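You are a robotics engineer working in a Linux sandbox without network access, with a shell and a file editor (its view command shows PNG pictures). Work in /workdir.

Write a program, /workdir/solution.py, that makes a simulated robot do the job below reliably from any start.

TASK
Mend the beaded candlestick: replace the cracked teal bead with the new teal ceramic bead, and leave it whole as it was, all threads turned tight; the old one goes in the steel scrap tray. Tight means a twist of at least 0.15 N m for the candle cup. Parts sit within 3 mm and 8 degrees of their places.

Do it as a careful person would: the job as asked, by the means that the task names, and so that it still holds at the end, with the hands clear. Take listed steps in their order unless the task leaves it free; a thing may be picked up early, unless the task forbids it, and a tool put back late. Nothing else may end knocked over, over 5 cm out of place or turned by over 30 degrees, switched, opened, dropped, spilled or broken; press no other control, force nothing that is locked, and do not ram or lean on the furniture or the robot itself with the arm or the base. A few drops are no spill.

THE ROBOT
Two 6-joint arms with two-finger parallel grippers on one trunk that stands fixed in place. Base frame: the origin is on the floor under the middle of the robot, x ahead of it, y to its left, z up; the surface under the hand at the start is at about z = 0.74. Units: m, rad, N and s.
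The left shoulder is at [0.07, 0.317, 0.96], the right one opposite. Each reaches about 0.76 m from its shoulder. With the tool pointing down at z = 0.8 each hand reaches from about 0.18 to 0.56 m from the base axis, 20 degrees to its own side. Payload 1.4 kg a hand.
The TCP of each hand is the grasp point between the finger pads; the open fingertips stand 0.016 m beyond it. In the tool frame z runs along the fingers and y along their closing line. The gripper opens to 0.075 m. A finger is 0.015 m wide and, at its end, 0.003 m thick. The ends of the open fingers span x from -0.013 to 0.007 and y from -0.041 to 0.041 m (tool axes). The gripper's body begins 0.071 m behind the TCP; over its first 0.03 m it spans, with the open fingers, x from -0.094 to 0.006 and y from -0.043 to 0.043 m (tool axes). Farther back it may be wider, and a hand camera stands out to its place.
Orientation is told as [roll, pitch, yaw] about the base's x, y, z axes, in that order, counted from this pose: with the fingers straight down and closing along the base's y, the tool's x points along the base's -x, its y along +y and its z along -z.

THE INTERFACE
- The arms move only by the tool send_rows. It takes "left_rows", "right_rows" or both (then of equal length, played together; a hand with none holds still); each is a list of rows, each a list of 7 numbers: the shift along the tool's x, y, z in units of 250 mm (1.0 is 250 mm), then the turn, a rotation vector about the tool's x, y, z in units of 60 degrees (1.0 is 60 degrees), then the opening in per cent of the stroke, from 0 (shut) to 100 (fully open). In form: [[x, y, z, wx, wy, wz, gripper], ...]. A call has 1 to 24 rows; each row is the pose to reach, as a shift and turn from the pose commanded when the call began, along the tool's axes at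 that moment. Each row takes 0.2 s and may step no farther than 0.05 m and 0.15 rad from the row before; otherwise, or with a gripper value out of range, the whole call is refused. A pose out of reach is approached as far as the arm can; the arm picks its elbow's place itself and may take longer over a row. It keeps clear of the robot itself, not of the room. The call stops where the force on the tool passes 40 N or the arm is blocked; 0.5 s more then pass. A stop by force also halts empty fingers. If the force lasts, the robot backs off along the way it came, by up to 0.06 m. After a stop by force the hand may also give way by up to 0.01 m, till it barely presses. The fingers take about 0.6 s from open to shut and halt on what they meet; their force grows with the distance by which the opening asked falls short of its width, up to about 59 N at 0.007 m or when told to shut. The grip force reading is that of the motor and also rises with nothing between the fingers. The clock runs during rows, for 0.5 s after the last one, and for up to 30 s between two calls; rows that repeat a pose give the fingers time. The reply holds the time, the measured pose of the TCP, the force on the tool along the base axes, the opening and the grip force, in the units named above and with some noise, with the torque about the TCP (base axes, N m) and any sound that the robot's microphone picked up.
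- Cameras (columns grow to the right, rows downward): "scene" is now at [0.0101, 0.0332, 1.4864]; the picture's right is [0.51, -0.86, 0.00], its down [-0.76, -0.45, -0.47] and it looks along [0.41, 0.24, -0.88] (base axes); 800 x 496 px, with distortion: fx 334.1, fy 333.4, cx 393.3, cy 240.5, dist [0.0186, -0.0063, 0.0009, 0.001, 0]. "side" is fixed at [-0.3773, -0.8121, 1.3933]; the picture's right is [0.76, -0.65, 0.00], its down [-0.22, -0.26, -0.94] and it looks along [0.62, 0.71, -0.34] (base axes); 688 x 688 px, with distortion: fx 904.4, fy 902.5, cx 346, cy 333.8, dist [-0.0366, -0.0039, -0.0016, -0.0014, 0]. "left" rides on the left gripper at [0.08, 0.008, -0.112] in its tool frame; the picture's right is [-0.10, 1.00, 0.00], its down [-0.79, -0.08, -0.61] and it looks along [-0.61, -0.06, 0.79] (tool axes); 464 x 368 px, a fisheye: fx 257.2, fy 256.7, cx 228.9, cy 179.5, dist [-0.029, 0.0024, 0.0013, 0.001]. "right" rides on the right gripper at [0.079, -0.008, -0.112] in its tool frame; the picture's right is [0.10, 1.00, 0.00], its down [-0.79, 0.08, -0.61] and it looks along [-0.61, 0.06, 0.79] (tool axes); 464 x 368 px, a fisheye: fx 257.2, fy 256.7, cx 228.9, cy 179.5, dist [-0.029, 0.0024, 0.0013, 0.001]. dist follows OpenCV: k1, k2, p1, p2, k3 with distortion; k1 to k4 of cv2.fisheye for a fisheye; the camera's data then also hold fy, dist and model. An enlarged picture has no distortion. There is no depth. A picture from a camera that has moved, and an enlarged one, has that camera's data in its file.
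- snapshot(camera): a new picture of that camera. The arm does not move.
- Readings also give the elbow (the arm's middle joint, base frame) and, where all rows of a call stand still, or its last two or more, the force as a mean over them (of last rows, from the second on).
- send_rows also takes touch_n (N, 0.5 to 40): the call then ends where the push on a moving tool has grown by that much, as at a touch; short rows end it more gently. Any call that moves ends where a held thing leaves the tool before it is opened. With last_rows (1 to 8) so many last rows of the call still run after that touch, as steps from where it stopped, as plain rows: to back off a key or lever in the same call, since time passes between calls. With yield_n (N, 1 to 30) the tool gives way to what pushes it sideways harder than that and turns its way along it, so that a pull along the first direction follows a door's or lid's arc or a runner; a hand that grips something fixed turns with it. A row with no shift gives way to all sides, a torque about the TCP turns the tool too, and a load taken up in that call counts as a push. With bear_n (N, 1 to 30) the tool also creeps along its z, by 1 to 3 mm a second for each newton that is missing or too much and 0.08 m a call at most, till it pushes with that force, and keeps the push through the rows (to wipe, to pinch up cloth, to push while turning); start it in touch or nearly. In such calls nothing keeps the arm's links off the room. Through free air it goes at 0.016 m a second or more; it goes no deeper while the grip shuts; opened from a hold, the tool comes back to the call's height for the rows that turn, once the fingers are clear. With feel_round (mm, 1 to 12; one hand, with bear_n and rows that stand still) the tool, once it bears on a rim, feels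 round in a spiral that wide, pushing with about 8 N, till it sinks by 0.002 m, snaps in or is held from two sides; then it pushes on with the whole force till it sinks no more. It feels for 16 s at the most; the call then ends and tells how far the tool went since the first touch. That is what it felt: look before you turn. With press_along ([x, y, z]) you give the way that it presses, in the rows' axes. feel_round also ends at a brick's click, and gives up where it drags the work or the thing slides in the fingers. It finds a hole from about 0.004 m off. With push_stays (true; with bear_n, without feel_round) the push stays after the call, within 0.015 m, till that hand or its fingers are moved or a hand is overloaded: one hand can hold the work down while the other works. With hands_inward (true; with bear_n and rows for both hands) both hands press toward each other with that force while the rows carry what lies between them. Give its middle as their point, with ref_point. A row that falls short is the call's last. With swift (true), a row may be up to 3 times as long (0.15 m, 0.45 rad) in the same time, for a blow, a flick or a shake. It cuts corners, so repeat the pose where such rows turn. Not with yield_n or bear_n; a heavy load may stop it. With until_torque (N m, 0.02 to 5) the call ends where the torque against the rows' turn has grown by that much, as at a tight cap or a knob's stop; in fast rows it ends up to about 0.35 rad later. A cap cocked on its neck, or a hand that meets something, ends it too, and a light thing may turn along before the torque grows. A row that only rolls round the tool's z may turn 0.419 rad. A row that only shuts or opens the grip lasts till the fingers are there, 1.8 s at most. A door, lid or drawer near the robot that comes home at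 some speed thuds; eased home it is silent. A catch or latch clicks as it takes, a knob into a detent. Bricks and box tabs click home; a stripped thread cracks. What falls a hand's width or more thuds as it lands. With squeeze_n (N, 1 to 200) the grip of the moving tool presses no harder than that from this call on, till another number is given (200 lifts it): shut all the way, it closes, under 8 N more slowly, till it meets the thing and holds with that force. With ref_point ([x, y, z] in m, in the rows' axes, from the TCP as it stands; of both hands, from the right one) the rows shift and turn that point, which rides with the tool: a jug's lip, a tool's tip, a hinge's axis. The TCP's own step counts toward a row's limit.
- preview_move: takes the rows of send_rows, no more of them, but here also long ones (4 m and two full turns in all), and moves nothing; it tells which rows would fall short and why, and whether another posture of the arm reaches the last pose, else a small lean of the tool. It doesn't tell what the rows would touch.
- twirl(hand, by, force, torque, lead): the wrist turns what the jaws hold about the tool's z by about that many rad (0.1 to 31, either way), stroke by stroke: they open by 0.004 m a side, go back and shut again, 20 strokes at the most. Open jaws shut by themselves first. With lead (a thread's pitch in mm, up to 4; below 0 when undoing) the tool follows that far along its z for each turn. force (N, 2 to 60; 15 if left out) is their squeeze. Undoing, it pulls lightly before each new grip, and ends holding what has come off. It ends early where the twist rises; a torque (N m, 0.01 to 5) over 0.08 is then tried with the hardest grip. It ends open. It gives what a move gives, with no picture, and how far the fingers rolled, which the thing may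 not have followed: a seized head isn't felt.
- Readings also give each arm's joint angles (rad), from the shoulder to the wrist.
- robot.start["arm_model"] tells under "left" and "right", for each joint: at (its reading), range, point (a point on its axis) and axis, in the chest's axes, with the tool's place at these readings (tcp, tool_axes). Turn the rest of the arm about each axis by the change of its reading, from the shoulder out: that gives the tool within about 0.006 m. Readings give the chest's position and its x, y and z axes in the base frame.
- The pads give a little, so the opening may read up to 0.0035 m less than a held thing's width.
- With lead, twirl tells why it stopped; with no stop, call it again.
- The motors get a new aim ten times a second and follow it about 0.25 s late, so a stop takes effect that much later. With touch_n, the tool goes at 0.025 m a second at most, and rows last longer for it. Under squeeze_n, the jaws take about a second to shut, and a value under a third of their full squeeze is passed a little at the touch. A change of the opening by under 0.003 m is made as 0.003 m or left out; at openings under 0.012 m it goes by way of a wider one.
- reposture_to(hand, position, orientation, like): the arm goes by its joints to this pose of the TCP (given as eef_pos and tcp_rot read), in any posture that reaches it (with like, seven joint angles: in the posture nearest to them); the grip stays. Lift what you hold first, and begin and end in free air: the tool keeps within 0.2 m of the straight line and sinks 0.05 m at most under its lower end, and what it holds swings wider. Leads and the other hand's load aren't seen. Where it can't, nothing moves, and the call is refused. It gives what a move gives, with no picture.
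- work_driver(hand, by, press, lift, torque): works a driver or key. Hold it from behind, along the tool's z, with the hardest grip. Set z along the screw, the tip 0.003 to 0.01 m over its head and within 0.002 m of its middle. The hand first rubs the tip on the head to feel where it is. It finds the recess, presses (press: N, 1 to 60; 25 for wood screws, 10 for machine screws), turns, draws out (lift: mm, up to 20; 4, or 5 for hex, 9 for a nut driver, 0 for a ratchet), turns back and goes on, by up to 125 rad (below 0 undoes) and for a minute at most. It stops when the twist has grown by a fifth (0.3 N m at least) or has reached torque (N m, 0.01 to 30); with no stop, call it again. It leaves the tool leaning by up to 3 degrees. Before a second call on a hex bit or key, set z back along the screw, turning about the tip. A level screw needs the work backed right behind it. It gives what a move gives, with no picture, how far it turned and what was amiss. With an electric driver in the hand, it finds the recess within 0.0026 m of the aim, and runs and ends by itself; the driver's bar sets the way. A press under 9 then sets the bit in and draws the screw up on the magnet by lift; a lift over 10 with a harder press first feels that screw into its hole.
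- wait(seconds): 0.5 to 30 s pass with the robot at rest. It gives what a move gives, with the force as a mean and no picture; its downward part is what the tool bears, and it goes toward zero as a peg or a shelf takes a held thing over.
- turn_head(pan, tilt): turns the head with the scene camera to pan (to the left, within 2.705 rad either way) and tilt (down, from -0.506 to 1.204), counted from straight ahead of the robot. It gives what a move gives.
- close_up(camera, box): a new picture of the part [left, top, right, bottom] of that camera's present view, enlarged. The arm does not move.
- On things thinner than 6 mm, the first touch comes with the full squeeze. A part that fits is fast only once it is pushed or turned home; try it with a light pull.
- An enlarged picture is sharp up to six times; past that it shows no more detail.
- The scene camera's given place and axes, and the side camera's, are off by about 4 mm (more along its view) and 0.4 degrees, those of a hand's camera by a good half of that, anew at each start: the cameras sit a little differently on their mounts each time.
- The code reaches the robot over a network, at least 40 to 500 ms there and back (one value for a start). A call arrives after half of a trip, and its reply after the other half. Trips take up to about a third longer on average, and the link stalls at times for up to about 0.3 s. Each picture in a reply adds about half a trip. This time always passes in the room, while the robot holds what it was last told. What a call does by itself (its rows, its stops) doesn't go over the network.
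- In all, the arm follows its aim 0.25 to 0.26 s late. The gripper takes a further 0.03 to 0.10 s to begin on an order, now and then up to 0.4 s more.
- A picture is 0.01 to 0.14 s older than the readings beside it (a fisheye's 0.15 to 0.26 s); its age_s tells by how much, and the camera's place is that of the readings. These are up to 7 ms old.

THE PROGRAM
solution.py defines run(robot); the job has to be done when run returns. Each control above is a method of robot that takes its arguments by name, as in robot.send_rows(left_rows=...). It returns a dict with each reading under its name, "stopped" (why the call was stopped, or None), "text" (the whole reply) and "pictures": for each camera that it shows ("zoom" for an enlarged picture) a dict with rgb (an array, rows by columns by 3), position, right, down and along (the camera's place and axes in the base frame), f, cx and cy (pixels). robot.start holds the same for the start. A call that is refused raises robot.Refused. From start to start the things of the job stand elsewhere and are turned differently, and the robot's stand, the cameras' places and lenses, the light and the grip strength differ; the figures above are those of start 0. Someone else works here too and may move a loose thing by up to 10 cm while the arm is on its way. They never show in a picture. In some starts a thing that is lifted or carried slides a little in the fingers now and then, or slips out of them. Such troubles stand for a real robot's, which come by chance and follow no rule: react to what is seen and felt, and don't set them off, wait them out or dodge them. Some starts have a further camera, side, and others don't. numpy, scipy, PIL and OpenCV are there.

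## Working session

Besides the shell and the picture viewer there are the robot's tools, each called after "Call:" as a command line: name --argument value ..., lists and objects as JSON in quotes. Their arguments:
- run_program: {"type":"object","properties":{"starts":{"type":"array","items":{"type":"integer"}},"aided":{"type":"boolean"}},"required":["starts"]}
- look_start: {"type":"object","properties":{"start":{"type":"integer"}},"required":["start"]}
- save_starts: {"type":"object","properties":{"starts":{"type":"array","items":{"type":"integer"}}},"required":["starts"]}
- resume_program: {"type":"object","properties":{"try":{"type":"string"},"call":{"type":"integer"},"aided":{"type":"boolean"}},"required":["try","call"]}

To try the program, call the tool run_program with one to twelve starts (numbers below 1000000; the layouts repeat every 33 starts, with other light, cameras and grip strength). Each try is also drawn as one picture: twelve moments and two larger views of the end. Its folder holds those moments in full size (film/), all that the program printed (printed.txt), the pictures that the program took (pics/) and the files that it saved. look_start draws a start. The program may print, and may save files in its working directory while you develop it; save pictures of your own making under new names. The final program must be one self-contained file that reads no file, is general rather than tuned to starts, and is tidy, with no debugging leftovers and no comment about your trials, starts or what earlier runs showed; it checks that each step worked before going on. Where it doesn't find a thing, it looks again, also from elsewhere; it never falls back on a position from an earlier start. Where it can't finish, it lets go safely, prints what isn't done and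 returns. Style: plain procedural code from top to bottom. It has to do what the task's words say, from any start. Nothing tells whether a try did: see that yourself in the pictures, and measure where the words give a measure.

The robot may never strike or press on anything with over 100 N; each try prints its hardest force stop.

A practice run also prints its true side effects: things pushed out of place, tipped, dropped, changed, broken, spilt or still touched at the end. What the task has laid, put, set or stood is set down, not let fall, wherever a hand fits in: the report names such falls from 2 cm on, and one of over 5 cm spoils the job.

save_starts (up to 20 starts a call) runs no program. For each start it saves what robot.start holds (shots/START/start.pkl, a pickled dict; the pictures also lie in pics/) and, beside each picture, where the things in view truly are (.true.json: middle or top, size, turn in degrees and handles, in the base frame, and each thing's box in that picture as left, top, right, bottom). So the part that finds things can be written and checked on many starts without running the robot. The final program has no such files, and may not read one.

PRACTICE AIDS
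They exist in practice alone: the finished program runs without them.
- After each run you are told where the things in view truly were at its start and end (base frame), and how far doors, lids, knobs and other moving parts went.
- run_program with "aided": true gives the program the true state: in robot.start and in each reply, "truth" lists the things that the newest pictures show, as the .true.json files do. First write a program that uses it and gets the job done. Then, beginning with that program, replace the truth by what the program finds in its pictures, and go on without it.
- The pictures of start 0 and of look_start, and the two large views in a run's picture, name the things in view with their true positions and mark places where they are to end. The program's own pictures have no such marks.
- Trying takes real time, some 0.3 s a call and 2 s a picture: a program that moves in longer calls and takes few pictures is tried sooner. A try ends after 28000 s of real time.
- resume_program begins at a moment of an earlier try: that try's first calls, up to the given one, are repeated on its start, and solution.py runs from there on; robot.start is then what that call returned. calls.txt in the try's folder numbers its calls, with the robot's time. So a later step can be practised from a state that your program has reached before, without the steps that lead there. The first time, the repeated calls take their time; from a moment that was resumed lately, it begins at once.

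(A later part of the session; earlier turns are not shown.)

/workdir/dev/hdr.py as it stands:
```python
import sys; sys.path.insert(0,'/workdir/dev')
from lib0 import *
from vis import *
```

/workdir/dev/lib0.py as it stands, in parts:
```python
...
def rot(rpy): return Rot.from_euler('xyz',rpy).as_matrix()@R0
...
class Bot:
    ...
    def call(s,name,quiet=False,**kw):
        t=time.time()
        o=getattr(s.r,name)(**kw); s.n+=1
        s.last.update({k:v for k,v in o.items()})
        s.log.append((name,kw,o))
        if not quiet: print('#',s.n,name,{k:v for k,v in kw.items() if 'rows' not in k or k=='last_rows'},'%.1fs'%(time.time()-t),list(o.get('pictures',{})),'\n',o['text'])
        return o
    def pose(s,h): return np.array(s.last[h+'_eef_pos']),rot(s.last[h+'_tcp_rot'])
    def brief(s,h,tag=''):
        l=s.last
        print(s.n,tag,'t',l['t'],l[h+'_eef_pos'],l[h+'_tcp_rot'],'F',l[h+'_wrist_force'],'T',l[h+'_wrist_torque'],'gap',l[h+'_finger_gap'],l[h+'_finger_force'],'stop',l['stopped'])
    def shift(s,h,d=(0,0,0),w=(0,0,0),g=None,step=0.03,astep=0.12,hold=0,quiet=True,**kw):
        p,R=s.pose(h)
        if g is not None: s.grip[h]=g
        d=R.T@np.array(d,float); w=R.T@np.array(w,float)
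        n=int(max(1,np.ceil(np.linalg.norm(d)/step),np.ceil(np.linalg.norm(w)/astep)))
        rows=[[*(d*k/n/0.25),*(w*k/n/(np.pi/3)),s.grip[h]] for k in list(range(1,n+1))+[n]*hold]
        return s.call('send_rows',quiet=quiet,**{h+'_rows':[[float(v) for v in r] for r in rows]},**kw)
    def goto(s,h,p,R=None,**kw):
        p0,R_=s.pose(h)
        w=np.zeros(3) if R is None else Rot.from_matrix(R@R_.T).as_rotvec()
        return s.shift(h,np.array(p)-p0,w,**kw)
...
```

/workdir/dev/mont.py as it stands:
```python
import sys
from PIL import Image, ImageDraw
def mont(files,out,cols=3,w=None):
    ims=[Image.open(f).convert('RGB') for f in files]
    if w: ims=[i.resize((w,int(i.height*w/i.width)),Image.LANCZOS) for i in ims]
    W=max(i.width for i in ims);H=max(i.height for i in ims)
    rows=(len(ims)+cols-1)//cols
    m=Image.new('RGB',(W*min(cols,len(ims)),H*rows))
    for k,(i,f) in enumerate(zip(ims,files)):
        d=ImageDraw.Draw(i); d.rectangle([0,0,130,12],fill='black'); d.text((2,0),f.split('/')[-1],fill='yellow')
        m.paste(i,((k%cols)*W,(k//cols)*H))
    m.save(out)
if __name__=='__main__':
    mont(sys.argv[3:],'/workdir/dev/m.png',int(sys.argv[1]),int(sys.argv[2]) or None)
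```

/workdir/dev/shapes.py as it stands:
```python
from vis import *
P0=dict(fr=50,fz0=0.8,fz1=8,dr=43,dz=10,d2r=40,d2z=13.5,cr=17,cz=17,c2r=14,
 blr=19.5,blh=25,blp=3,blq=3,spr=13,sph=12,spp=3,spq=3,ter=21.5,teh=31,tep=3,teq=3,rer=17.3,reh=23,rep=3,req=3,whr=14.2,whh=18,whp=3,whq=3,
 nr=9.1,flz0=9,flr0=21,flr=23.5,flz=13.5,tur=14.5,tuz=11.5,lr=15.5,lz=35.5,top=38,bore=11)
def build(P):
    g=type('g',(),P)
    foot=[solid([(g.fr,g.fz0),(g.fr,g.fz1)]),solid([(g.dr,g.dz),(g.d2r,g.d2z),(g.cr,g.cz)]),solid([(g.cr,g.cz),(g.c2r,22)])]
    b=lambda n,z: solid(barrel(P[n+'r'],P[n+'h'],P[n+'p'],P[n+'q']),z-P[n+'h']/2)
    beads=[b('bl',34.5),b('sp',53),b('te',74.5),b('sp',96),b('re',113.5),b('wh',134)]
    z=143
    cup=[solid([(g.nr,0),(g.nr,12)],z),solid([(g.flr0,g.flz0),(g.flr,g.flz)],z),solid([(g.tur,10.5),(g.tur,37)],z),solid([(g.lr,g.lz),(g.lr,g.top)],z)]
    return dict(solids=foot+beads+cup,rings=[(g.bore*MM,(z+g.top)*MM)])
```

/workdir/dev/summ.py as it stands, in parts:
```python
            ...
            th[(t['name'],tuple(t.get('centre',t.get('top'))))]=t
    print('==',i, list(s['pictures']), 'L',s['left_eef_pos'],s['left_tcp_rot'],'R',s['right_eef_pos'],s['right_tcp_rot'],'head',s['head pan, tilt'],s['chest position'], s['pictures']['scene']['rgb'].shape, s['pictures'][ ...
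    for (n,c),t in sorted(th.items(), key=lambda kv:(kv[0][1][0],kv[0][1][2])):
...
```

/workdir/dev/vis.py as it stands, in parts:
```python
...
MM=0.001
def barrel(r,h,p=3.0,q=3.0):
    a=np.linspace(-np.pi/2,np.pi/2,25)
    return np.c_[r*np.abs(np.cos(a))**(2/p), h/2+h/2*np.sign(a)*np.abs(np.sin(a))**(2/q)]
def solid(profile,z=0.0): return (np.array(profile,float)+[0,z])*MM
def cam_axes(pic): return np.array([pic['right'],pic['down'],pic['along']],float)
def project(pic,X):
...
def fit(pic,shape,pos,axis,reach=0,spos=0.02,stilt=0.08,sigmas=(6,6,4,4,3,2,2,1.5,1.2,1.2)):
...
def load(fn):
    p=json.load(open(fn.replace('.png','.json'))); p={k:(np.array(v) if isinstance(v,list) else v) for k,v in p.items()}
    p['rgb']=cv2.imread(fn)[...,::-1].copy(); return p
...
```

```bash
cd /workdir/dev; cat > t4.py <<'E'
from lib0 import *
import pickle
from scipy.optimize import least_squares
np.set_printoptions(suppress=True,linewidth=170,precision=2)
IDX=[0,1,3,4,5,6]
def chain(m,q):
    R=np.eye(3); t=np.zeros(3); P=[];A=[]
    for i in IDX:
        a=np.array(m['axis'][i]); p=np.array(m['point'][i])+[0,0,0.96]
        P.append(R@p+t); A.append(R@a)
        Q=Rot.from_rotvec(a*(q[i]-m['at'][i])).as_matrix(); t=R@(p-Q@p)+t; R=R@Q
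    return np.array(P),np.array(A),R@(np.array(m['tcp'])+[0,0,0.96])+t
for s in (4,6,2):
    D=pickle.load(open(f'fit{s}.pkl','rb')); m=D['start']['arm_model']['left']; O=D['out']
    Q=np.array([o['st']['left_joint angles'] for o in O]); ch=[chain(m,q) for q in Q]
    dirs=np.sign(np.diff(np.vstack([D['start']['left_joint angles'],Q]),axis=0))[:,IDX]
    def res(x,mode,full=False):
        r=[]
        for o,(P,A,_),dr,q in zip(O,ch,dirs,Q):
            p=np.array(o['st']['left_eef_pos']); R=rot(o['st']['left_tcp_rot'])
            tau=np.array([np.cross(P[5]-P[i],[0,0,-1])@A[i] for i in range(6)])
            dq=x[:6]+(x[17:23]*dr if mode>0 else 0)+(x[23:29]*tau if mode>1 else 0)+(x[29:35]*(q[IDX]-Q.mean(0)[IDX]) if mode>2 else 0)
            def corr(X,vec=False):
                w=R@x[9:12]
                X=X+(np.cross(w,X) if vec else R@x[6:9]+np.cross(w,X-o['cam']['position']))
                for i in range(5,-1,-1):
                    Qm=Rot.from_rotvec(A[i]*dq[i]); X=Qm.apply(X) if vec else Qm.apply(X-P[i])+P[i]
                return X
            st=o['stick']; e=corr(st['pos']+st['axis']*0.15)-np.r_[D['c'][:2]+x[12:14],0.89+x[16]]; a=corr(st['axis'],True)[:2]
            eb=np.zeros(3)
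            if o['bead'] is not None and o['bead']['score']>0.6: eb=corr(o['bead']['pos'])-np.r_[D['nb'][:2]+x[14:16],0.74+x[16]]
            r.append(np.r_[e*1000,np.degrees(a),eb*1000])
        r=np.array(r)
        if full: return r
        return np.r_[(r/[.3,.3,.3,.08,.08,1,1,1.5]).ravel(),x[:6]/0.05,x[6:9]/0.003,x[9:12]/0.005,x[12:17]/0.0004,x[17:23]/0.01,x[23:29]/0.1,x[29:35]/0.02]
    for mode in range(4):
        x=least_squares(res,np.zeros(35),args=(mode,),x_scale=0.01,loss='soft_l1').x
        print(s,mode,'rms',res(x,mode,True).std(0),'dq',np.degrees(x[:6]),'cam',x[6:9]*1000,np.degrees(x[9:12]))
        if mode: print('     back',np.degrees(x[17:23]),'flex',np.degrees(x[23:29]),'gain',x[29:35]*100)
E
time python3 t4.py
```

```text
4 0 rms [0.49 0.56 0.27 0.07 0.06 0.23 0.36 0.74] dq [ 0.12  0.07  0.13 -1.1   0.34  0.14] cam [ 1.35 -1.69  0.32] [0.07 0.16 0.02]
4 1 rms [0.36 0.49 0.26 0.06 0.06 0.25 0.28 0.74] dq [ 0.13  0.11  0.07 -1.09  0.35  0.17] cam [ 1.34 -1.67 -0.41] [0.09 0.16 0.02]
     back [-0.08 -0.03 -0.04 -0.03 -0.02  0.03] flex [0. 0. 0. 0. 0. 0.] gain [0. 0. 0. 0. 0. 0.]
4 2 rms [0.37 0.48 0.22 0.05 0.05 0.25 0.27 0.71] dq [ 0.46 -1.55  2.15 -1.27  0.34  0.31] cam [ 1.27 -1.61  0.91] [0.08 0.09 0.01]
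     back [-0.06 -0.04 -0.04 -0.02 -0.01  0.04] flex [ 0.    2.98 -4.6  10.59 14.71  0.  ] gain [0. 0. 0. 0. 0. 0.]
4 3 rms [0.35 0.47 0.21 0.05 0.05 0.27 0.27 0.72] dq [ 0.53 -1.83  2.4  -0.95  0.36  0.29] cam [ 1.6  -1.61  2.79] [0.08 0.09 0.01]
     back [-0.08 -0.04 -0.04 -0.03 -0.01  0.01] flex [-0.    3.14 -6.02 14.22  1.31  0.  ] gain [ 1.48  0.32  0.2   0.18 -0.78  0.07]
6 0 rms [0.62 0.67 0.5  0.07 0.07 0.5  0.45 0.64] dq [ 0.45  0.04  0.44 -0.24  1.28  1.9 ] cam [ 2.61  0.55 -2.74] [ 0.04 -0.01 -0.05]
6 1 rms [0.51 0.38 0.44 0.05 0.06 0.38 0.37 0.62] dq [ 0.42  0.24  0.23 -0.23  1.29  1.89] cam [ 2.67  0.49 -3.63] [ 0.06 -0.01 -0.07]
     back [-0.1  -0.02  0.01 -0.03 -0.01  0.02] flex [0. 0. 0. 0. 0. 0.] gain [0. 0. 0. 0. 0. 0.]
6 2 rms [0.47 0.35 0.36 0.05 0.06 0.35 0.33 0.56] dq [ 0.42 -0.79  1.33 -0.29  1.29  1.95] cam [ 2.71  0.58 -2.88] [ 0.04 -0.02 -0.06]
     back [-0.1  -0.04 -0.   -0.02 -0.01  0.04] flex [-0.    1.77 -2.93  6.54  1.59  0.  ] gain [0. 0. 0. 0. 0. 0.]
6 3 rms [0.45 0.36 0.32 0.05 0.06 0.34 0.36 0.52] dq [ 0.41 -1.24  1.06 -0.05  1.29  1.95] cam [ 2.94  0.6  -1.74] [ 0.05 -0.01 -0.07]
     back [-0.1  -0.03 -0.   -0.03 -0.    0.06] flex [ 0.    3.03 -3.08  8.45  0.41 -0.  ] gain [ 0.61  0.16  0.67  0.64 -0.07 -0.17]
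2 0 rms [0.36 0.69 0.32 0.07 0.06 0.41 0.77 0.75] dq [ 0.07 -0.15  0.31 -1.69  0.85  1.29] cam [ 0.14  1.6  -2.83] [-0.14 -0.18 -0.02]
2 1 rms [0.3  0.57 0.29 0.07 0.06 0.37 0.69 0.75] dq [ 0.08 -0.03  0.24 -1.75  0.85  1.25] cam [ 0.2   1.56 -3.55] [-0.14 -0.18 -0.04]
     back [-0.1  -0.01 -0.   -0.   -0.01 -0.01] flex [0. 0. 0. 0. 0. 0.] gain [0. 0. 0. 0. 0. 0.]
2 2 rms [0.22 0.58 0.19 0.06 0.07 0.39 0.63 0.78] dq [ 0.13 -1.71  1.44 -1.88  0.85  1.36] cam [ 0.2   1.63 -2.79] [-0.15 -0.2  -0.04]
     back [-0.08 -0.02 -0.01  0.   -0.01 -0.01] flex [-0.    3.1  -1.9   6.57  3.59  0.  ] gain [0. 0. 0. 0. 0. 0.]
2 3 rms [0.22 0.56 0.21 0.07 0.07 0.42 0.7  0.78] dq [ 0.18 -4.07  4.1  -1.56  0.86  1.38] cam [0.77 1.64 0.42] [-0.15 -0.2  -0.04]
     back [-0.09 -0.02 -0.01 -0.   -0.01 -0.01] flex [ -0.     7.24 -10.09  15.69   0.75  -0.  ] gain [ 2.87 -0.67  0.22 -0.3  -0.12 -0.22]
real	1m27.039s
user	1m38.310s
sys	0m0.068s
```

```bash
cd /workdir/dev
cat > t5.py <<'E'
from lib0 import *
from vis import *
np.set_printoptions(suppress=True,linewidth=170,precision=3)
ims=[]
for i in list(range(0,33,4)):
    s=pickle.load(open(f'../shots/{i}/start.pkl','rb'))
    for h in('left','right'):
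        p=s['pictures'][h]; R=rot(s[h+'_tcp_rot'])
        print(i,h,R.T@(p['position']-s[h+'_eef_pos'])*1000,R.T@p['along'],p['f'],p['cx'],p['cy'],p['rgb'].shape,s[h+'_finger_gap'])
E
python3 t5.py
cat > e4.py <<'E'
def run(robot):
    b=Bot(robot); h='left'
    b.goto(h,[0.36,0.40,0.83],rot([0,0,0]),hold=1)
    for g in (100,50,0):
        b.shift(h,g=g,hold=3); b.brief(h)
        b.call('close_up',camera=h,box=[130,100,330,300],quiet=True)
    b.shift(h,g=100,hold=3)
    b.goto(h,[0.40,0.32,1.0],rot([0,0,0]),hold=1)
    b.goto(h,[0.40,0.10,1.0],rot([0,0,-1.57]),hold=1)
    for k in range(2):
        P=robot.start['pictures']['scene']; u,v=project(P,b.pose(h)[0]+[0,0,0.03])
        b.call('close_up',camera='scene',box=[int(u-90),int(v-56),int(u+90),int(v+56)],quiet=True)
        b.shift(h,g=30,hold=3)
    b.goto('right',[0.40,-0.06,0.97],rot([0,0,1.57])@Rot.from_rotvec([0,-0.8,0]).as_matrix(),hold=1)
    b.call('close_up',camera='right',box=[100,100,360,360],quiet=True)
    b.goto(h,[0.40,0.10,1.0],rot([0,0,0]),hold=1)
    b.call('close_up',camera='right',box=[100,100,360,360],quiet=True)
E
cat hdr.py e4.py > ../solution.py
```

```text
0 left [  78.747    6.346 -112.355] [-0.609 -0.059  0.791] 257.2 228.9 179.5 (368, 464, 3) 0.0751
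0 right [  79.261   -8.168 -111.886] [-0.608  0.061  0.791] 257.2 228.9 179.5 (368, 464, 3) 0.0751
4 left [  78.942    8.567 -112.325] [-0.61  -0.059  0.79 ] 257.2 228.9 179.5 (368, 464, 3) 0.075
4 right [  79.357   -7.576 -111.776] [-0.61  0.06  0.79] 257.2 228.9 179.5 (368, 464, 3) 0.075
8 left [  79.59     6.592 -112.187] [-0.61  -0.056  0.791] 257.2 228.9 179.5 (368, 464, 3) 0.075
8 right [  79.415   -8.088 -111.769] [-0.611  0.063  0.789] 257.2 228.9 179.5 (368, 464, 3) 0.075
12 left [  79.073    6.091 -112.083] [-0.607 -0.058  0.792] 257.2 228.9 179.5 (368, 464, 3) 0.075
12 right [  79.193   -8.165 -111.743] [-0.607  0.06   0.792] 257.2 228.9 179.5 (368, 464, 3) 0.075
16 left [  78.854    6.961 -112.257] [-0.61  -0.057  0.79 ] 257.2 228.9 179.5 (368, 464, 3) 0.0749
16 right [  79.193   -7.981 -112.1  ] [-0.609  0.062  0.791] 257.2 228.9 179.5 (368, 464, 3) 0.0749
20 left [  80.424    8.52  -112.259] [-0.61  -0.059  0.791] 257.2 228.9 179.5 (368, 464, 3) 0.075
20 right [  80.067   -7.587 -111.992] [-0.609  0.061  0.791] 257.2 228.9 179.5 (368, 464, 3) 0.075
24 left [  78.396    7.4   -111.91 ] [-0.609 -0.06   0.791] 257.2 228.9 179.5 (368, 464, 3) 0.0749
24 right [  79.191   -7.889 -111.928] [-0.609  0.06   0.791] 257.2 228.9 179.5 (368, 464, 3) 0.0749
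28 left [  78.129    8.208 -112.147] [-0.609 -0.061  0.791] 257.2 228.9 179.5 (368, 464, 3) 0.0751
28 right [  79.033   -7.924 -111.903] [-0.609  0.059  0.791] 257.2 228.9 179.5 (368, 464, 3) 0.0751
32 left [  80.566    7.274 -112.102] [-0.607 -0.059  0.793] 257.2 228.9 179.5 (368, 464, 3) 0.075
32 right [  79.717   -7.893 -111.932] [-0.608  0.06   0.792] 257.2 228.9 179.5 (368, 464, 3) 0.075
```

Call:
run_program --starts '[22]' --aided true

```text
start 22: the program ran to its end; ended at 23 s after 18 calls; force stops 0; side effects: none; picture: runs/006_start22/film.png
truly, at the start (base frame, m): candlestick foot middle [0.375, 0.142, 0.817], turned -124.0 degrees; blue ceramic bead middle [0.375, 0.142, 0.774], turned -124.0 degrees; brass spacer middle [0.375, 0.142, 0.793], turned -124.0 degrees; teal ceramic bead middle [0.255, 0.294, 0.755], turned 65.0 degrees; brass spacer middle [0.375, 0.142, 0.836], turned -124.0 degrees; red melon bead middle [0.375, 0.142, 0.853], turned -124.0 degrees; white ceramic bead middle [0.375, 0.142, 0.874], turned -124.0 degrees; candle cup middle [0.375, 0.142, 0.902], turned -124.0 degrees; cracked teal bead middle [0.375, 0.142, 0.814], turned -124.0 degrees; w scrap tray top [0.44, -0.15, 0.744], turned -90.0 degrees; steel scrap tray middle [0.44, -0.15, 0.75], turned -90.0 degrees; pack of steel rods middle [0.825, -0.33, 0.77], turned -87.0 degrees
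truly, at the end (base frame, m): candlestick foot middle [0.375, 0.142, 0.817], turned -124.0 degrees; blue ceramic bead middle [0.375, 0.142, 0.774], turned -124.0 degrees; brass spacer middle [0.375, 0.142, 0.793], turned -124.0 degrees; teal ceramic bead middle [0.255, 0.294, 0.755], turned 65.0 degrees; brass spacer middle [0.375, 0.142, 0.836], turned -124.0 degrees; red melon bead middle [0.375, 0.142, 0.853], turned -124.0 degrees; white ceramic bead middle [0.375, 0.142, 0.874], turned -124.0 degrees; candle cup middle [0.375, 0.142, 0.902], turned -124.0 degrees; cracked teal bead middle [0.375, 0.142, 0.814], turned -124.0 degrees; w scrap tray top [0.44, -0.15, 0.744], turned -90.0 degrees; steel scrap tray middle [0.44, -0.15, 0.75], turned -90.0 degrees; leaflet middle [0.721, 0.163, 0.873], turned -87.0 degrees
2  t 4.0 [0.3597, 0.4004, 0.8301] [0.004, 0.002, 0.002] F [-0.6, -0.1, 1.0] T [0.0, 0.03, 0.02] gap 0.0749 0.0 stop None
4  t 5.8 [0.3605, 0.4003, 0.8303] [0.004, 0.0, 0.002] F [-1.7, -0.2, 0.2] T [0.0, -0.01, -0.05] gap 0.0369 0.0 stop None
6  t 7.5 [0.3605, 0.4004, 0.8304] [0.004, 0.0, 0.002] F [0.1, 0.0, 0.5] T [-0.02, 0.02, 0.0] gap 0.0 38.0 stop None
```

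```bash
cd /workdir; python3 dev/mont.py 4 464 runs/006_start22/pics/*zoom.png
```

```text
(no output)
```

View /workdir/dev/m.png

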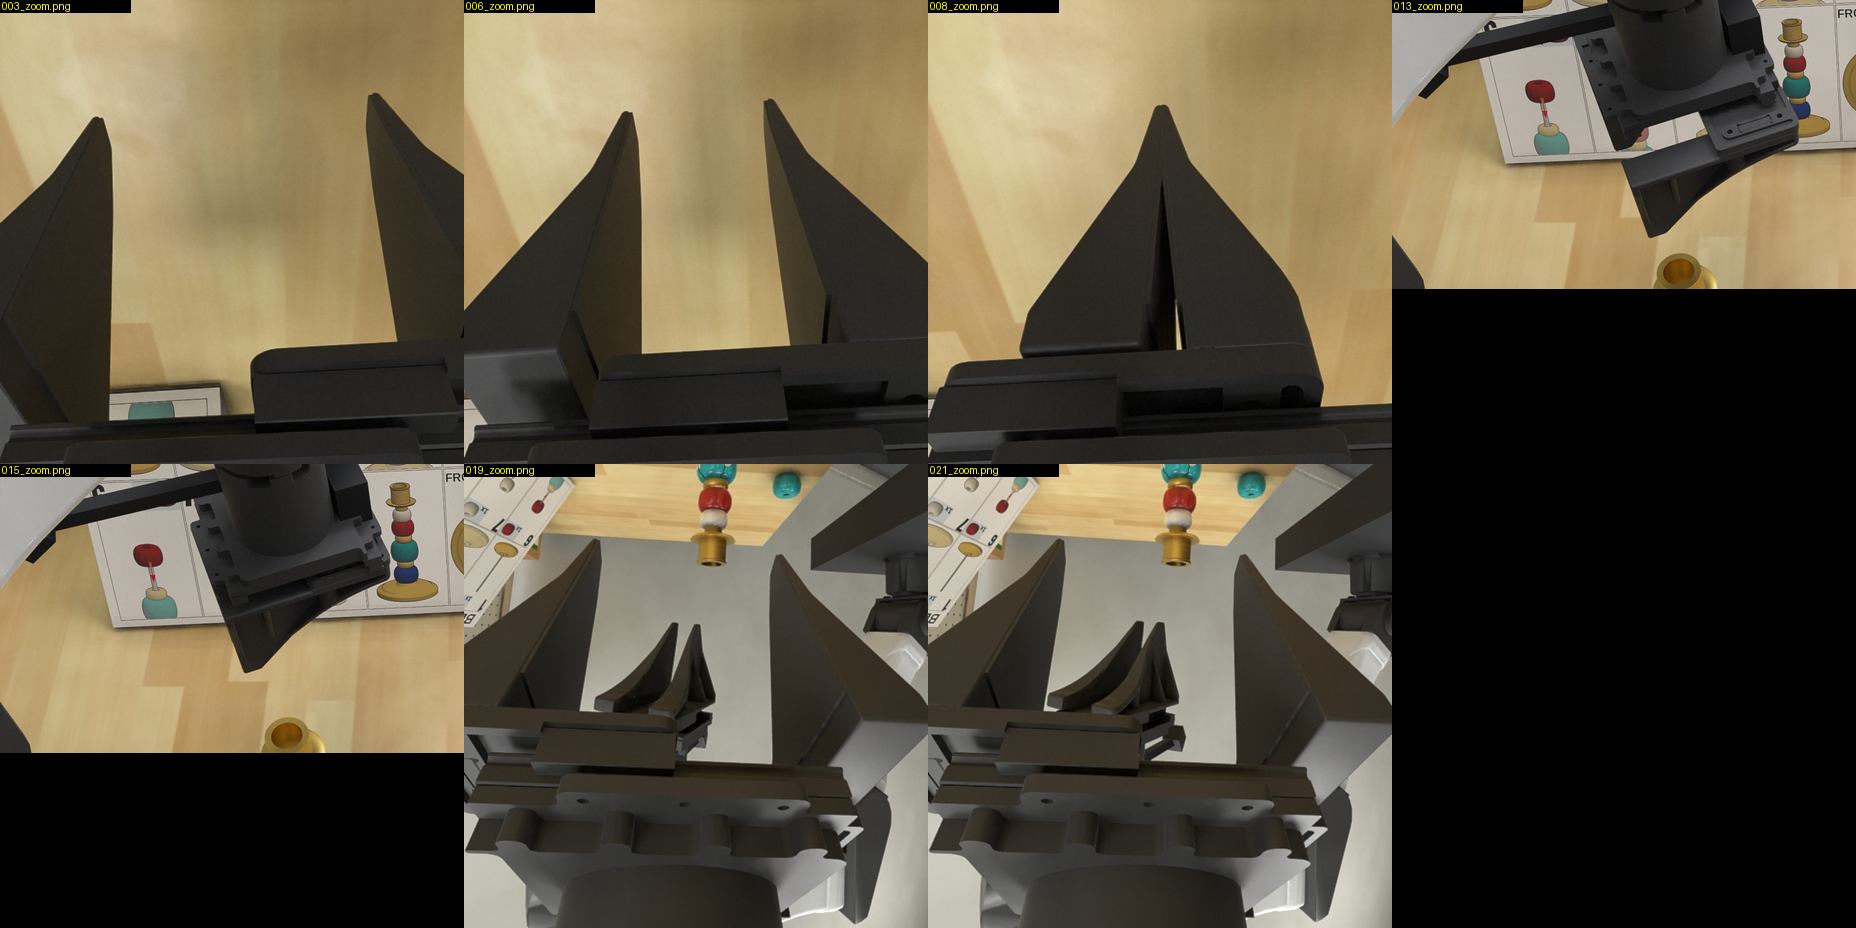

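```bash
cd /workdir/dev; cat > t6.py <<'E'
from lib0 import *
np.set_printoptions(suppress=True,linewidth=170,precision=2)
for s in (4,6,2):
    D=pickle.load(open(f'fit{s}.pkl','rb')); A=[]
    for o in D['out']:
        R=rot(o['st']['left_tcp_rot']); C=np.array([o['cam'][k] for k in('right','down','along')])
        A.append(np.r_[R.T@(o['cam']['position']-o['st']['left_eef_pos'])*1000,R.T@C[2]*1000,R.T@C[0]*1000])
    A=np.array(A); print(A.mean(0),A.std(0)); 
    if s==4: print(A[:8])
E
python3 t6.py
```

```text
[  79.38    8.59 -112.19 -609.56  -59.22  790.52  -96.75  995.31   -0.05] [0.68 0.37 0.22 0.47 0.75 0.38 0.62 0.07 0.7 ]
[[  79.2     9.07 -112.36 -608.81  -60.16  791.08  -97.61  995.22    0.61]
 [  79.12    8.91 -112.06 -609.29  -60.02  790.72  -96.81  995.37    0.99]
 [  78.76    8.6  -111.92 -609.9   -60.25  790.14  -96.32  995.32    1.5 ]
 [  78.52    8.28 -112.1  -609.45  -60.33  790.5   -97.74  995.24    0.5 ]
 [  78.53    7.47 -112.17 -609.6   -58.86  790.51  -96.04  995.34    0.18]
 [  78.49    8.18 -112.23 -610.37  -60.49  789.76  -97.38  995.27    0.8 ]
 [  78.3     8.72 -112.1  -609.67  -59.68  790.4   -96.72  995.39    0.7 ]
 [  78.82    8.68 -111.87 -609.41  -58.86  790.53  -95.78  995.32    0.29]]
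[  78.8     8.46 -112.09 -608.46  -60.16  791.31  -98.82  995.11   -0.33] [0.65 0.64 0.25 0.61 0.77 0.46 0.61 0.08 1.06]
[  78.84    7.18 -112.   -609.3   -59.64  790.7   -97.67  995.22   -0.18] [0.6  0.57 0.23 0.51 0.63 0.41 0.49 0.06 0.64]
```

```bash
cd /workdir/dev; python3 - <<'E'
s=open('t4.py').read()
s=s.replace("    def res(x,mode,full=False):","""    Ms=[];
    for o in O:
        R=rot(o['st']['left_tcp_rot']); C=np.array([o['cam'][k] for k in('right','down','along')]); Ms.append((R.T@(o['cam']['position']-o['st']['left_eef_pos']),R.T@C.T))
    mp=np.mean([a for a,b in Ms],0); mR=Rot.from_matrix([b for a,b in Ms]).mean().as_matrix()
    for o,(P,A,t),(a,b) in list(zip(O,ch,Ms))[:17]:
        if s==4: print((a-mp)*1000, (t-o['st']['left_eef_pos'])*1000, o['st']['left_joint angles'])
    for o in O:
        R=rot(o['st']['left_tcp_rot']); C=np.array([o['cam'][k] for k in('right','down','along')])
        for k in('stick','bead'):
            if o[k] is not None:
                o[k]['pos']=R@(mR@C@(o[k]['pos']-o['cam']['position'])+mp)+o['st']['left_eef_pos']; o[k]['axis']=R@mR@C@o[k]['axis']
    def res(x,mode,full=False):""").replace('range(4)','range(2)')
open('t4b.py','w').write(s)
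E
python3 t4b.py
```

```text
[-0.18  0.48 -0.18] [-0.    0.12 -0.05] [0.529, 0.356, 0.0, 1.529, 1.262, 1.571, 0.002]
[-0.26  0.33  0.13] [-0.43  0.14 -0.14] [0.482, 0.34, 0.0, 1.545, 1.257, 1.571, 0.351]
[-0.62  0.02  0.27] [0.07 0.03 0.26] [0.44, 0.298, 0.0, 1.595, 1.241, 1.571, 0.712]
[-0.86 -0.31  0.09] [-0.04 -0.11 -0.1 ] [0.41, 0.253, 0.0, 1.658, 1.23, 1.571, 1.08]
[-0.85 -1.11  0.02] [-0.41 -0.32  0.29] [0.398, 0.19, 0.0, 1.73, 1.22, 1.578, 1.473]
[-0.89 -0.41 -0.04] [0.32 0.03 0.01] [0.408, 0.255, 0.0, 1.656, 1.232, 1.571, 1.08]
[-1.08  0.14  0.09] [-0.19  0.02  0.06] [0.442, 0.307, 0.0, 1.587, 1.248, 1.571, 0.71]
[-0.56  0.09  0.31] [ 0.28  0.17 -0.22] [0.483, 0.342, 0.0, 1.543, 1.258, 1.574, 0.349]
[-0.21  0.39 -0.13] [ 0.22 -0.05 -0.05] [0.529, 0.353, 0.0, 1.529, 1.26, 1.569, 0.0]
[0.11 0.62 0.17] [-0.02 -0.    0.05] [0.579, 0.337, 0.0, 1.55, 1.257, 1.574, -0.356]
[ 0.86 -0.46  0.09] [0.13 0.16 0.24] [0.621, 0.307, 0.0, 1.583, 1.251, 1.571, -0.71]
[ 0.84 -0.16 -0.01] [0.03 0.21 0.08] [0.656, 0.253, 0.0, 1.658, 1.229, 1.576, -1.075]
[ 1.07 -0.76  0.07] [-0.24 -0.19 -0.1 ] [0.672, 0.192, 0.0, 1.735, 1.218, 1.576, -1.461]
[ 1.36 -0.25  0.16] [-0.07  0.01 -0.06] [0.651, 0.25, 0.0, 1.66, 1.229, 1.569, -1.082]
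[0.82 0.22 0.17] [ 0.19 -0.46 -0.02] [0.623, 0.302, 0.0, 1.597, 1.241, 1.576, -0.705]
[ 0.49  0.35 -0.13] [-0.42 -0.24 -0.03] [0.578, 0.34, 0.0, 1.545, 1.258, 1.569, -0.354]
[0.07 0.15 0.06] [-0.13 -0.01 -0.05] [0.531, 0.354, 0.0, 1.527, 1.264, 1.573, 0.003]
4 0 rms [0.53 0.54 0.26 0.09 0.07 0.2  0.4  0.75] dq [-0.08  0.14  0.04 -1.12  0.36  0.13] cam [ 1.51 -2.38  0.52] [0.09 0.19 0.02]
4 1 rms [0.37 0.46 0.25 0.07 0.07 0.25 0.28 0.74] dq [-0.09  0.2  -0.05 -1.08  0.37  0.14] cam [ 1.46 -2.36 -0.33] [0.11 0.19 0.03]
     back [-0.09 -0.03 -0.04 -0.04 -0.01  0.05] flex [0. 0. 0. 0. 0. 0.] gain [0. 0. 0. 0. 0. 0.]
6 0 rms [0.6  0.65 0.48 0.07 0.06 0.5  0.42 0.67] dq [ 0.27  0.19  0.22 -0.11  1.31  1.96] cam [ 3.29 -0.08 -2.77] [ 0.06 -0.06 -0.05]
6 1 rms [0.46 0.41 0.45 0.06 0.06 0.39 0.35 0.67] dq [ 0.27  0.31  0.15 -0.15  1.32  1.93] cam [ 3.34 -0.16 -3.58] [ 0.08 -0.06 -0.06]
     back [-0.1  -0.02 -0.02 -0.04 -0.01 -0.02] flex [0. 0. 0. 0. 0. 0.] gain [0. 0. 0. 0. 0. 0.]
2 0 rms [0.37 0.72 0.32 0.09 0.07 0.4  0.79 0.75] dq [ 0.21 -0.15  0.27 -1.66  0.87  1.3 ] cam [ 0.77  2.19 -2.66] [-0.12 -0.18 -0.04]
2 1 rms [0.31 0.59 0.28 0.08 0.07 0.39 0.74 0.75] dq [ 0.22 -0.01  0.19 -1.74  0.87  1.26] cam [ 0.85  2.14 -3.34] [-0.12 -0.18 -0.06]
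     back [-0.1  -0.01  0.   -0.01 -0.02 -0.01] flex [0. 0. 0. 0. 0. 0.] gain [0. 0. 0. 0. 0. 0.]
```

```bash
cd /workdir/dev; cat >> vis.py <<'E'
def rays(pic,uv):
    u=(np.asarray(uv,float)-[pic['cx'],pic['cy']])/[pic['f'],pic.get('fy',pic['f'])]
    if pic.get('model')=='fisheye':
        d=np.linalg.norm(u,axis=-1)+1e-12; t=d.copy(); k=pic['dist']
        for _ in range(6): t=d/(1+k[0]*t**2+k[1]*t**4+k[2]*t**6+k[3]*t**8)
        x=np.concatenate([u*(np.sin(t)/d)[...,None],np.cos(t)[...,None]],-1)
    else:
        if 'dist' in pic:
            u=cv2.undistortPoints(u.reshape(-1,1,2),np.eye(3),np.asarray(pic['dist'],float)).reshape(u.shape)
        x=np.concatenate([u,np.ones_like(u[...,:1])],-1)
    x=x@cam_axes(pic); return x/np.linalg.norm(x,axis=-1,keepdims=True)
E
cat > t7.py <<'E'
from lib0 import *
from vis import *
np.set_printoptions(suppress=True,linewidth=170,precision=2)
def apex(pic,guess,rad):
    K=4; u,v=np.round(guess).astype(int); g=pic['rgb'][v-rad:v+rad,u-rad:u+rad].astype(np.float32).max(2)
    g=cv2.resize(g,None,fx=K,fy=K,interpolation=cv2.INTER_CUBIC)
    lo,hi=np.percentile(g,4),np.percentile(g,60)
    m=(g<(lo+hi)/2).astype(np.uint8); n,lab,st,_=cv2.connectedComponentsWithStats(m)
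    k=1+st[1:,4].argmax(); ys,xs=np.nonzero(lab==k)
    depth=K*pic['f']*0.001/0.14
    top=ys<ys.min()+depth
    if ys.min()<2 or hi<2*lo: return None
    return np.array([(xs[top].mean()+.5)/K-.5+u-rad,(ys.min())/K-.5+v-rad])
res={'left':[],'right':[]}
for i in range(33):
    s=pickle.load(open(f'../shots/{i}/start.pkl','rb'))
    for h in res:
        p=dict(s['pictures'][h]); R=rot(s[h+'_tcp_rot'])
        p['position']=np.array([0.0795,0.008 if h=='left' else -0.008,-0.112])
        for k in('right','down','along'): p[k]=R.T@p[k]
        a=[apex(p,project(p,[0.003,y,0.016]),18) for y in(-0.039,0.039)]
        if any(x is None for x in a): continue
        r=rays(p,np.array(a)); t=np.linalg.lstsq(np.c_[-r[0],r[1]],[0,0.078,0],rcond=None)[0]
        X=p['position']+r*t[:,None]; res[h].append(np.r_[X.mean(0),X[1]-X[0]]*1000)
for h in res:
    A=np.array(res[h]); ok=np.abs(A[:,3])<1.5; print(h,len(A),ok.sum(),A[ok].mean(0),np.median(A[ok],0),A[ok].std(0))
# finger outline from start 22
s=pickle.load(open(f'../shots/22/start.pkl','rb'))
for fn,gap in(('003',0.0749),('006',0.0369)):
    p=load(f'../runs/006_start22/pics/{fn}_zoom.png'); R=rot([0.004,0.001,0.002]); p['position']=np.array([0.0795,0.008,-0.112])
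    for k in('right','down','along'): p[k]=R.T@p[k]
    a=[apex(p,project(p,[0.003,y,0.016]),40) for y in(-gap/2-.0015,gap/2+.0015)]
    r=rays(p,np.array(a)); t=np.linalg.lstsq(np.c_[-r[0],r[1]],[0,gap+0.003,0],rcond=None)[0]
    X=p['position']+r*t[:,None]; print(gap,X*1000, a)
    if fn=='003':
        p['position'][1]-=X[:,1].mean()
        g=p['rgb'].max(2).astype(float)
        for v in (122,126,130,140,150,160,180,200,240,280,320):
            row=g[v,60:200]; j=np.nonzero(row<100)[0].max(); u=60+j+(100-row[j])/(row[j+1]-row[j])
            d=rays(p,[u,v]); print(v,(p['position']+d*(-gap/2-p['position'][1])/d[1])*1000)
E
python3 t7.py
```

```text
left 29 28 [ 6.32  0.13 15.22  0.02 78.    0.01] [ 6.65 -0.12 14.82  0.01 78.    0.01] [2.36 1.75 3.56 0.26 0.   0.15]
right 31 30 [ 6.6  -0.87 13.89  0.04 78.    0.02] [ 6.54 -0.92 14.08  0.06 78.    0.03] [1.97 1.24 2.71 0.25 0.   0.14]
0.0749 [[  8.19 -36.77  14.21]
 [  8.31  41.13  14.28]] [array([ 96.9 , 116.25]), array([374.51,  92.25])]
122 [  6.3  -37.45  13.94]
126 [  4.89 -37.45  14.04]
130 [  3.5  -37.45  14.1 ]
140 [  0.06 -37.45  14.05]
150 [ -3.06 -37.45  13.39]
160 [ -5.14 -37.45  11.2 ]
180 [ -9.24 -37.45   6.84]
200 [-13.23 -37.45   2.46]
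240 [-20.1  -37.45  -7.08]
280 [-26.46 -37.45 -16.39]
320 [-32.34 -37.45 -25.4 ]
0.0369 [[  8.38 -17.73  13.71]
 [  8.49  22.17  13.77]] [array([162.61, 110.75]), array([305.3 ,  98.25])]
```

```bash
cd /workdir/dev
cat > core.py <<'E'
import numpy as np, cv2, pickle
from types import SimpleNamespace as NS
from scipy.spatial.transform import Rotation as Rot
from vis import *
UP=np.array([0.,0.,1.]); DOWN=np.diag([-1.,1.,-1.]); JOINTS=[0,1,3,4,5,6]
def turn(v): return cv2.Rodrigues(np.asarray(v,float))[0]
def turn_of(R): return Rot.from_matrix(R).as_rotvec()
def tool_axes(rpy): return Rot.from_euler('xyz',rpy).as_matrix()@DOWN
def facing(yaw,lean=0.0): return turn(UP*yaw)@DOWN@turn([0,-lean,0])
LOG=open('log.txt','w') if __import__('os').path.exists('.link') else __import__('sys').stdout
np.set_printoptions(suppress=True,linewidth=200,precision=4)
def log(*a): print(*a,file=LOG,flush=True)
def new_job(robot):
    job=NS(robot=robot,now=dict(robot.start),arms={},table=0.74,calls=0,trace=[])
    model=robot.start.get('arm_model') or pickle.load(open('/workdir/shots/1/start.pkl','rb'))['arm_model']
    for name in('left','right'):
        m=model[name]; chest=np.array(robot.start['chest position'])
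        arm=NS(job=job,name=name,side=1 if name=='left' else -1,zero=np.array(m['at'])[JOINTS],limits=np.array(m['range'])[JOINTS],points=np.array(m['point'])[JOINTS]+chest,
               axes=np.array(m['axis'])[JOINTS],tcp=np.array(m['tcp'])+chest,R=Rot.from_matrix(np.array(m['tool_axes']).T).as_matrix(),offsets=np.zeros(6),mount=np.zeros(6),sightings=[],tips=None,grip=100.0)
        pic=(robot.start.get('pictures') or {}).get(name)
        if pic is None or 'arm_model' not in robot.start:
            s=pickle.load(open('/workdir/shots/1/start.pkl','rb')); pic=s['pictures'][name]
        else: s=robot.start
        R=tool_axes(s[name+'_tcp_rot'])
        arm.lens={k:pic[k] for k in('f','fy','cx','cy','dist','model')}
        arm.eye=R.T@(pic['position']-s[name+'_eef_pos']); arm.eye_axes=Rot.from_matrix(R.T@cam_axes(pic).T).as_matrix()
        job.arms[name]=arm
    return job
def call(job,name,**kw):
    o=getattr(job.robot,name)(**kw); job.calls+=1
    job.now.update({k:v for k,v in o.items() if k!='pictures'})
    return o
def reading(arm,key): return np.array(arm.job.now[arm.name+'_'+key])
def joints(arm): return reading(arm,'joint angles')[JOINTS]
def chain(arm,q):
    R=np.eye(3); t=np.zeros(3); P=np.zeros((6,3)); A=np.zeros((6,3))
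    for i in range(6):
        P[i]=R@arm.points[i]+t; A[i]=R@arm.axes[i]
        Q=turn(arm.axes[i]*(q[i]-arm.zero[i])); t=t+R@(arm.points[i]-Q@arm.points[i]); R=R@Q
    return R@arm.tcp+t,R@arm.R,P,A
def solve(arm,pos,R,q):
    q=np.array(q,float)
    for _ in range(40):
        p,Q,P,A=chain(arm,q); e=np.r_[pos-p,0.2*cv2.Rodrigues(R@Q.T)[0][:,0]]
        if e@e<1e-11: break
        J=np.vstack([np.cross(A,p-P).T,0.2*A.T]); s=np.linalg.solve(J.T@J+1e-5*np.eye(6),J.T@e)
        q+=s*min(1,0.4/np.abs(s).max())
    return q,np.linalg.norm(e)
def corrected(arm,q,pos,R,offsets):
    p0,R0=chain(arm,q)[:2]; p1,R1=chain(arm,q+offsets)[:2]
    return pos+p1-p0,R1@R0.T@R
def read_pose(arm): return joints(arm),reading(arm,'eef_pos'),tool_axes(reading(arm,'tcp_rot'))
def pose(arm): return corrected(arm,*read_pose(arm),arm.offsets)
def eye_pose(arm,pos,R,mount=None):
    m=arm.mount if mount is None else mount
    return pos+R@(arm.eye+m[:3]),R@turn(m[3:])@arm.eye_axes
def view(arm,pic=None,at=None):
    p,C=eye_pose(arm,*(at or pose(arm)))
    return {**(pic or arm.lens),'position':p,'right':C[:,0],'down':C[:,1],'along':C[:,2]}
def rows_to(arm,poses,grips):
    q,err=solve(arm,*pose(arm),joints(arm)+arm.offsets); p0,R0=chain(arm,q-arm.offsets)[:2]; rows=[]
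    for (p,R),g in zip(poses,grips):
        q2,err=solve(arm,p,R,q)
        if err<1e-3: q=q2
        pt,Rt=chain(arm,q)[:2]; pr,Rr=chain(arm,q-arm.offsets)[:2]
        rows.append([*map(float,R0.T@(p+pr-pt-p0)/0.25),*map(float,turn_of(R0.T@Rr@Rt.T@R)/(np.pi/3)),float(g)])
    return rows
def state(arm):
    p,R=pose(arm); n=arm.job.now
    return '#%d t%.1f p %s z %s yaw %.1f F %s T %s gap %.4f %.1f %s'%(arm.job.calls,n['t'],np.round(p*1000,1),np.round(np.degrees(R[:2,2]),1),np.degrees(np.arctan2(-R[0,1],R[1,1])),reading(arm,'wrist_force'),reading(arm,'wrist_torque'),reading(arm,'finger_gap'),reading(arm,'finger_force'),n['stopped'] or '')
def extra(o): return [l for l in o['text'].split('\n') if not l.startswith(('left_','right_','chest','head','t:','left joints','right joints'))]
def move(arm,pos=None,R=None,gap=None,step=0.03,spin=0.12,hold=0,**opts):
    p0,R0=pose(arm); pos=p0 if pos is None else np.array(pos,float); R=R0 if R is None else R
    if gap is not None: arm.grip=float(np.clip(gap/0.075*100,0,100))
    w=turn_of(R@R0.T); n=int(max(1,np.ceil(np.linalg.norm(pos-p0)/step),np.ceil(np.linalg.norm(w)/spin)))
    path=[(p0+(pos-p0)*k/n,turn(w*k/n)@R0) for k in list(range(1,n+1))+[n]*hold]
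    for i in range(0,len(path),24):
        part=path[i:i+24]
        o=call(arm.job,'send_rows',**{arm.name+'_rows':rows_to(arm,part,[arm.grip]*len(part))},**opts)
        log('  move',arm.name[0],state(arm),extra(o) or '')
        if o['stopped']: break
    return o
def settle(arm,pos,R,tol=0.0005,tries=3,**kw):
    move(arm,pos,R,**kw)
    for _ in range(tries):
        p,Q=pose(arm)
        if np.linalg.norm(p-pos)<tol and np.linalg.norm(turn_of(R@Q.T))<0.008: break
        move(arm,pos,R)
def close_up(arm,pts,margin=12,least=78):
    uv=project(view(arm),np.array(pts)); lo,hi=uv.min(0)-margin,uv.max(0)+margin
    w=int(np.clip((hi-lo).max(),least,300)); x,y=np.clip((lo+hi)/2-w/2,0,np.array([464,368])-w).astype(int).tolist()
    return view(arm,call(arm.job,'close_up',camera=arm.name,box=[x,y,x+w,y+w])['pictures']['zoom'])
def apex(pic,guess,rad):
    K=4; u,v=np.round(guess).astype(int); g=pic['rgb'][max(v-rad,0):v+rad,max(u-rad,0):u+rad].astype(np.float32).max(2)
    g=cv2.resize(g,None,fx=K,fy=K,interpolation=cv2.INTER_CUBIC)
    lo,hi=np.percentile(g,4),np.percentile(g,60)
    n,lab,st,_=cv2.connectedComponentsWithStats((g<(lo+hi)/2).astype(np.uint8))
    ys,xs=np.nonzero(lab==1+st[1:,4].argmax()); top=ys<ys.min()+K*pic['f']*0.001/0.14
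    if ys.min()<2 or hi<2*lo: return None
    return np.array([(xs[top].mean()+.5)/K-.5+max(u-rad,0),ys.min()/K-.5+max(v-rad,0)])
def find_tips(arm):
    p,R=pose(arm); g=reading(arm,'finger_gap'); T=np.array([[0.0067,s*(g/2+0.00165),0.0153] for s in(-1,1)])
    pic=close_up(arm,T@R.T+p,22)
    a=[apex(pic,uv,int(pic['f']*0.07)) for uv in project(pic,T@R.T+p)]
    if any(x is None for x in a): return False
    arm.tips=(T,rays(pic,np.array(a))@cam_axes(pic).T); return True
def sight(arm,pic,mark,point,height,axis=None):
    C=cam_axes(pic); arm.sightings.append((read_pose(arm),mark,C@(point-pic['position']),height,None if axis is None else C@axis))
def calibrate(arm):
    marks=sorted({s[1] for s in arm.sightings})
    def errors(x):
        e=[x[:6]/np.radians([0.2,0.4,0.4,2,2,2]),x[6:9]/0.003,x[9:12]/0.004,[(x[12]-0.74)/0.005]]
        if arm.tips:
            p,C=eye_pose(arm,np.zeros(3),np.eye(3),x[6:12]); d=(arm.tips[0]-p)@C
            e.append((d/np.linalg.norm(d,axis=1)[:,None]-arm.tips[1]).ravel()/[0.002,0.003,0.002,0.002,0.003,0.002]*2)
        for read,mark,point,height,axis in arm.sightings:
            p,C=eye_pose(arm,*corrected(arm,*read,x[:6]),x[6:12]); k=13+2*marks.index(mark)
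            e.append((p+C@point-np.r_[x[k:k+2],x[12]+height])/(0.0006 if axis is not None else 0.0015))
            if axis is not None: e.append((C@axis)[:2]/0.002)
        return np.concatenate(e)
    x=np.r_[arm.offsets,arm.mount,arm.job.table,np.zeros(2*len(marks))]
    for _ in range(3):
        e=errors(x); J=np.stack([(errors(x+1e-5*d)-e)/1e-5 for d in np.eye(len(x))],1)
        x=x-np.linalg.lstsq(J,e,rcond=None)[0]
    arm.offsets,arm.mount,arm.job.table=x[:6],x[6:12],x[12]
    log('calib',np.round(np.degrees(x[:6]),2),np.round(x[6:9]*1000,1),np.round(np.degrees(x[9:12]),2),x[12:],'rms %.2f'%errors(x).std())
    return {m:np.r_[x[13+2*i:15+2*i],x[12]] for i,m in enumerate(marks)}
BEADS=dict(blue=(19.7,25,6.4,2.2),spacer=(13.3,12,4.0,2.7),teal=(21.65,31,6.2,2.7),red=(17.6,23,6.5,2.35),white=(14.15,18,5.2,3.6))
def part(kind,z=0.0):
    if kind=='cup': return [solid(p,z) for p in([(8.9,0),(8.9,12)],[(21.8,10.5),(23.5,13)],[(14.4,10.5),(14.4,37)],[(15.5,36),(15.5,38)])],[(10.9*MM,(z+38)*MM)]
    return [solid(barrel(*BEADS[kind]),z)],[]
FOOT=[solid(p) for p in([(49.95,1.5),(49.95,8)],[(43,11.2),(39.8,13.5),(18,18.1)],[(18,18.1),(14,22)])]
STACK=[('blue',22),('spacer',47),('teal',59),('spacer',90),('red',102),('white',125),('cup',143)]
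def stick_shape(n,rod=3.0):
    solids=list(FOOT); rings=[]
    for kind,z in STACK[:n]:
        s,r=part(kind,z); solids+=s; rings+=r
    if n<7: solids.append(solid([(rod,STACK[n][1]-1),(rod,153),(rod-1,154)]))
    return dict(solids=solids,rings=rings)
def part_shape(kind):
    s,r=part(kind); return dict(solids=s,rings=r)
def extent(shape,pos):
    return np.concatenate([np.concatenate([s[:,None,:1]*CIRC[::8],np.repeat(s[:,None,1:],12,1)],2).reshape(-1,3) for s in shape['solids']])+pos
def block_fingers(pic):
    v=cv2.GaussianBlur(pic['rgb'],(0,0),1.5).astype(np.float32); dark=((v.max(2)<85)&(v.max(2)-v.min(2)<30)).astype(np.uint8)
    dark=cv2.morphologyEx(dark,cv2.MORPH_OPEN,np.ones((7,7),np.uint8))
    pic['blocked']=cv2.dilate(dark,np.ones((11,11),np.uint8))
def look(arm,shape,guess,reach=0.012,mark=None,stilt=0.05):
    pic=close_up(arm,extent(shape,guess)); block_fingers(pic)
    px=reach*pic['f']/np.linalg.norm(guess+0.08*UP*(stilt>0.01)-pic['position'])
    r=fit(pic,shape,guess,UP,px,stilt=stilt,sigmas=(10,10,8,6,4,4,3,2,2,1.5,1.2))
    r['pic']=pic
    if mark: sight(arm,pic,mark,r['pos']+r['axis']*0.12,0.12,r['axis'])
    log('look',np.round(r['pos']*1000,1),np.round(np.degrees(r['axis'][:2]),2),'score %.2f'%r['score'])
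    return r
def truth(job,name): return [t for t in job.now.get('truth',[]) if t['name']==name]
def tell(job,*names):
    for n in names:
        for t in truth(job,n): log('   TRUE',n,t['centre'],'yaw',t['yaw'],'tilt',t['tilt'])
def side_zoom(job,X,half=58):
    P=job.robot.start['pictures']['side'] if 'side' in job.robot.start.get('pictures',{}) else pickle.load(open('/workdir/shots/1/start.pkl','rb'))['pictures']['side']
    u,v=np.clip(project(P,X),half,688-half).astype(int).tolist()
    return call(job,'close_up',camera='side',box=[u-half,v-half,u+half,v+half])['pictures']['zoom']
E
cat > hdr.py <<'E'
import sys; sys.path.insert(0,'/workdir/dev')
from core import *
E
cat > e5.py <<'E'
def run(robot):
    job=new_job(robot); arm=job.arms['left']
    c=np.r_[truth(job,'candle cup')[0]['centre'][:2],0.74]; az=np.arctan2(c[1]-0.3,c[0]-0.06); S=stick_shape(7)
    move(arm,c+UP*0.25,facing(az),hold=1)
    log(find_tips(arm))
    for yaw in(0,1.0,-1.0,0):
        move(arm,c+UP*0.21,facing(az+yaw),hold=1); look(arm,S,c,0.015,'stick'); c=calibrate(arm)['stick']
    settle(arm,c+UP*0.205,facing(az)); r=look(arm,S,c,0.004,'stick'); c=r['pos']+r['axis']*0.17-UP*0.17
    settle(arm,c+UP*0.1735,facing(az),step=0.01); r=look(arm,S,c,0.004); c=r['pos']+r['axis']*0.17-UP*0.17
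    settle(arm,c+UP*0.1735,facing(az),step=0.01)
    move(arm,gap=0.04,hold=1); move(arm,gap=0,squeeze_n=30); r=look(arm,S,c,0.004)
    tell(job,'candlestick foot','candle cup')
    pickle.dump((arm.offsets,arm.mount,c,az,job.table),open('cal.pkl','wb'))
    p,R=pose(arm)
    for k in range(1,7):
        move(arm,p,turn(UP*0.1*k)@R,spin=0.05); r=look(arm,S,c,0.004); tell(job,'candlestick foot','candle cup')
    side_zoom(job,c+UP*0.1)
E
cat hdr.py e5.py > ../solution.py
```

```text
(no output)
```

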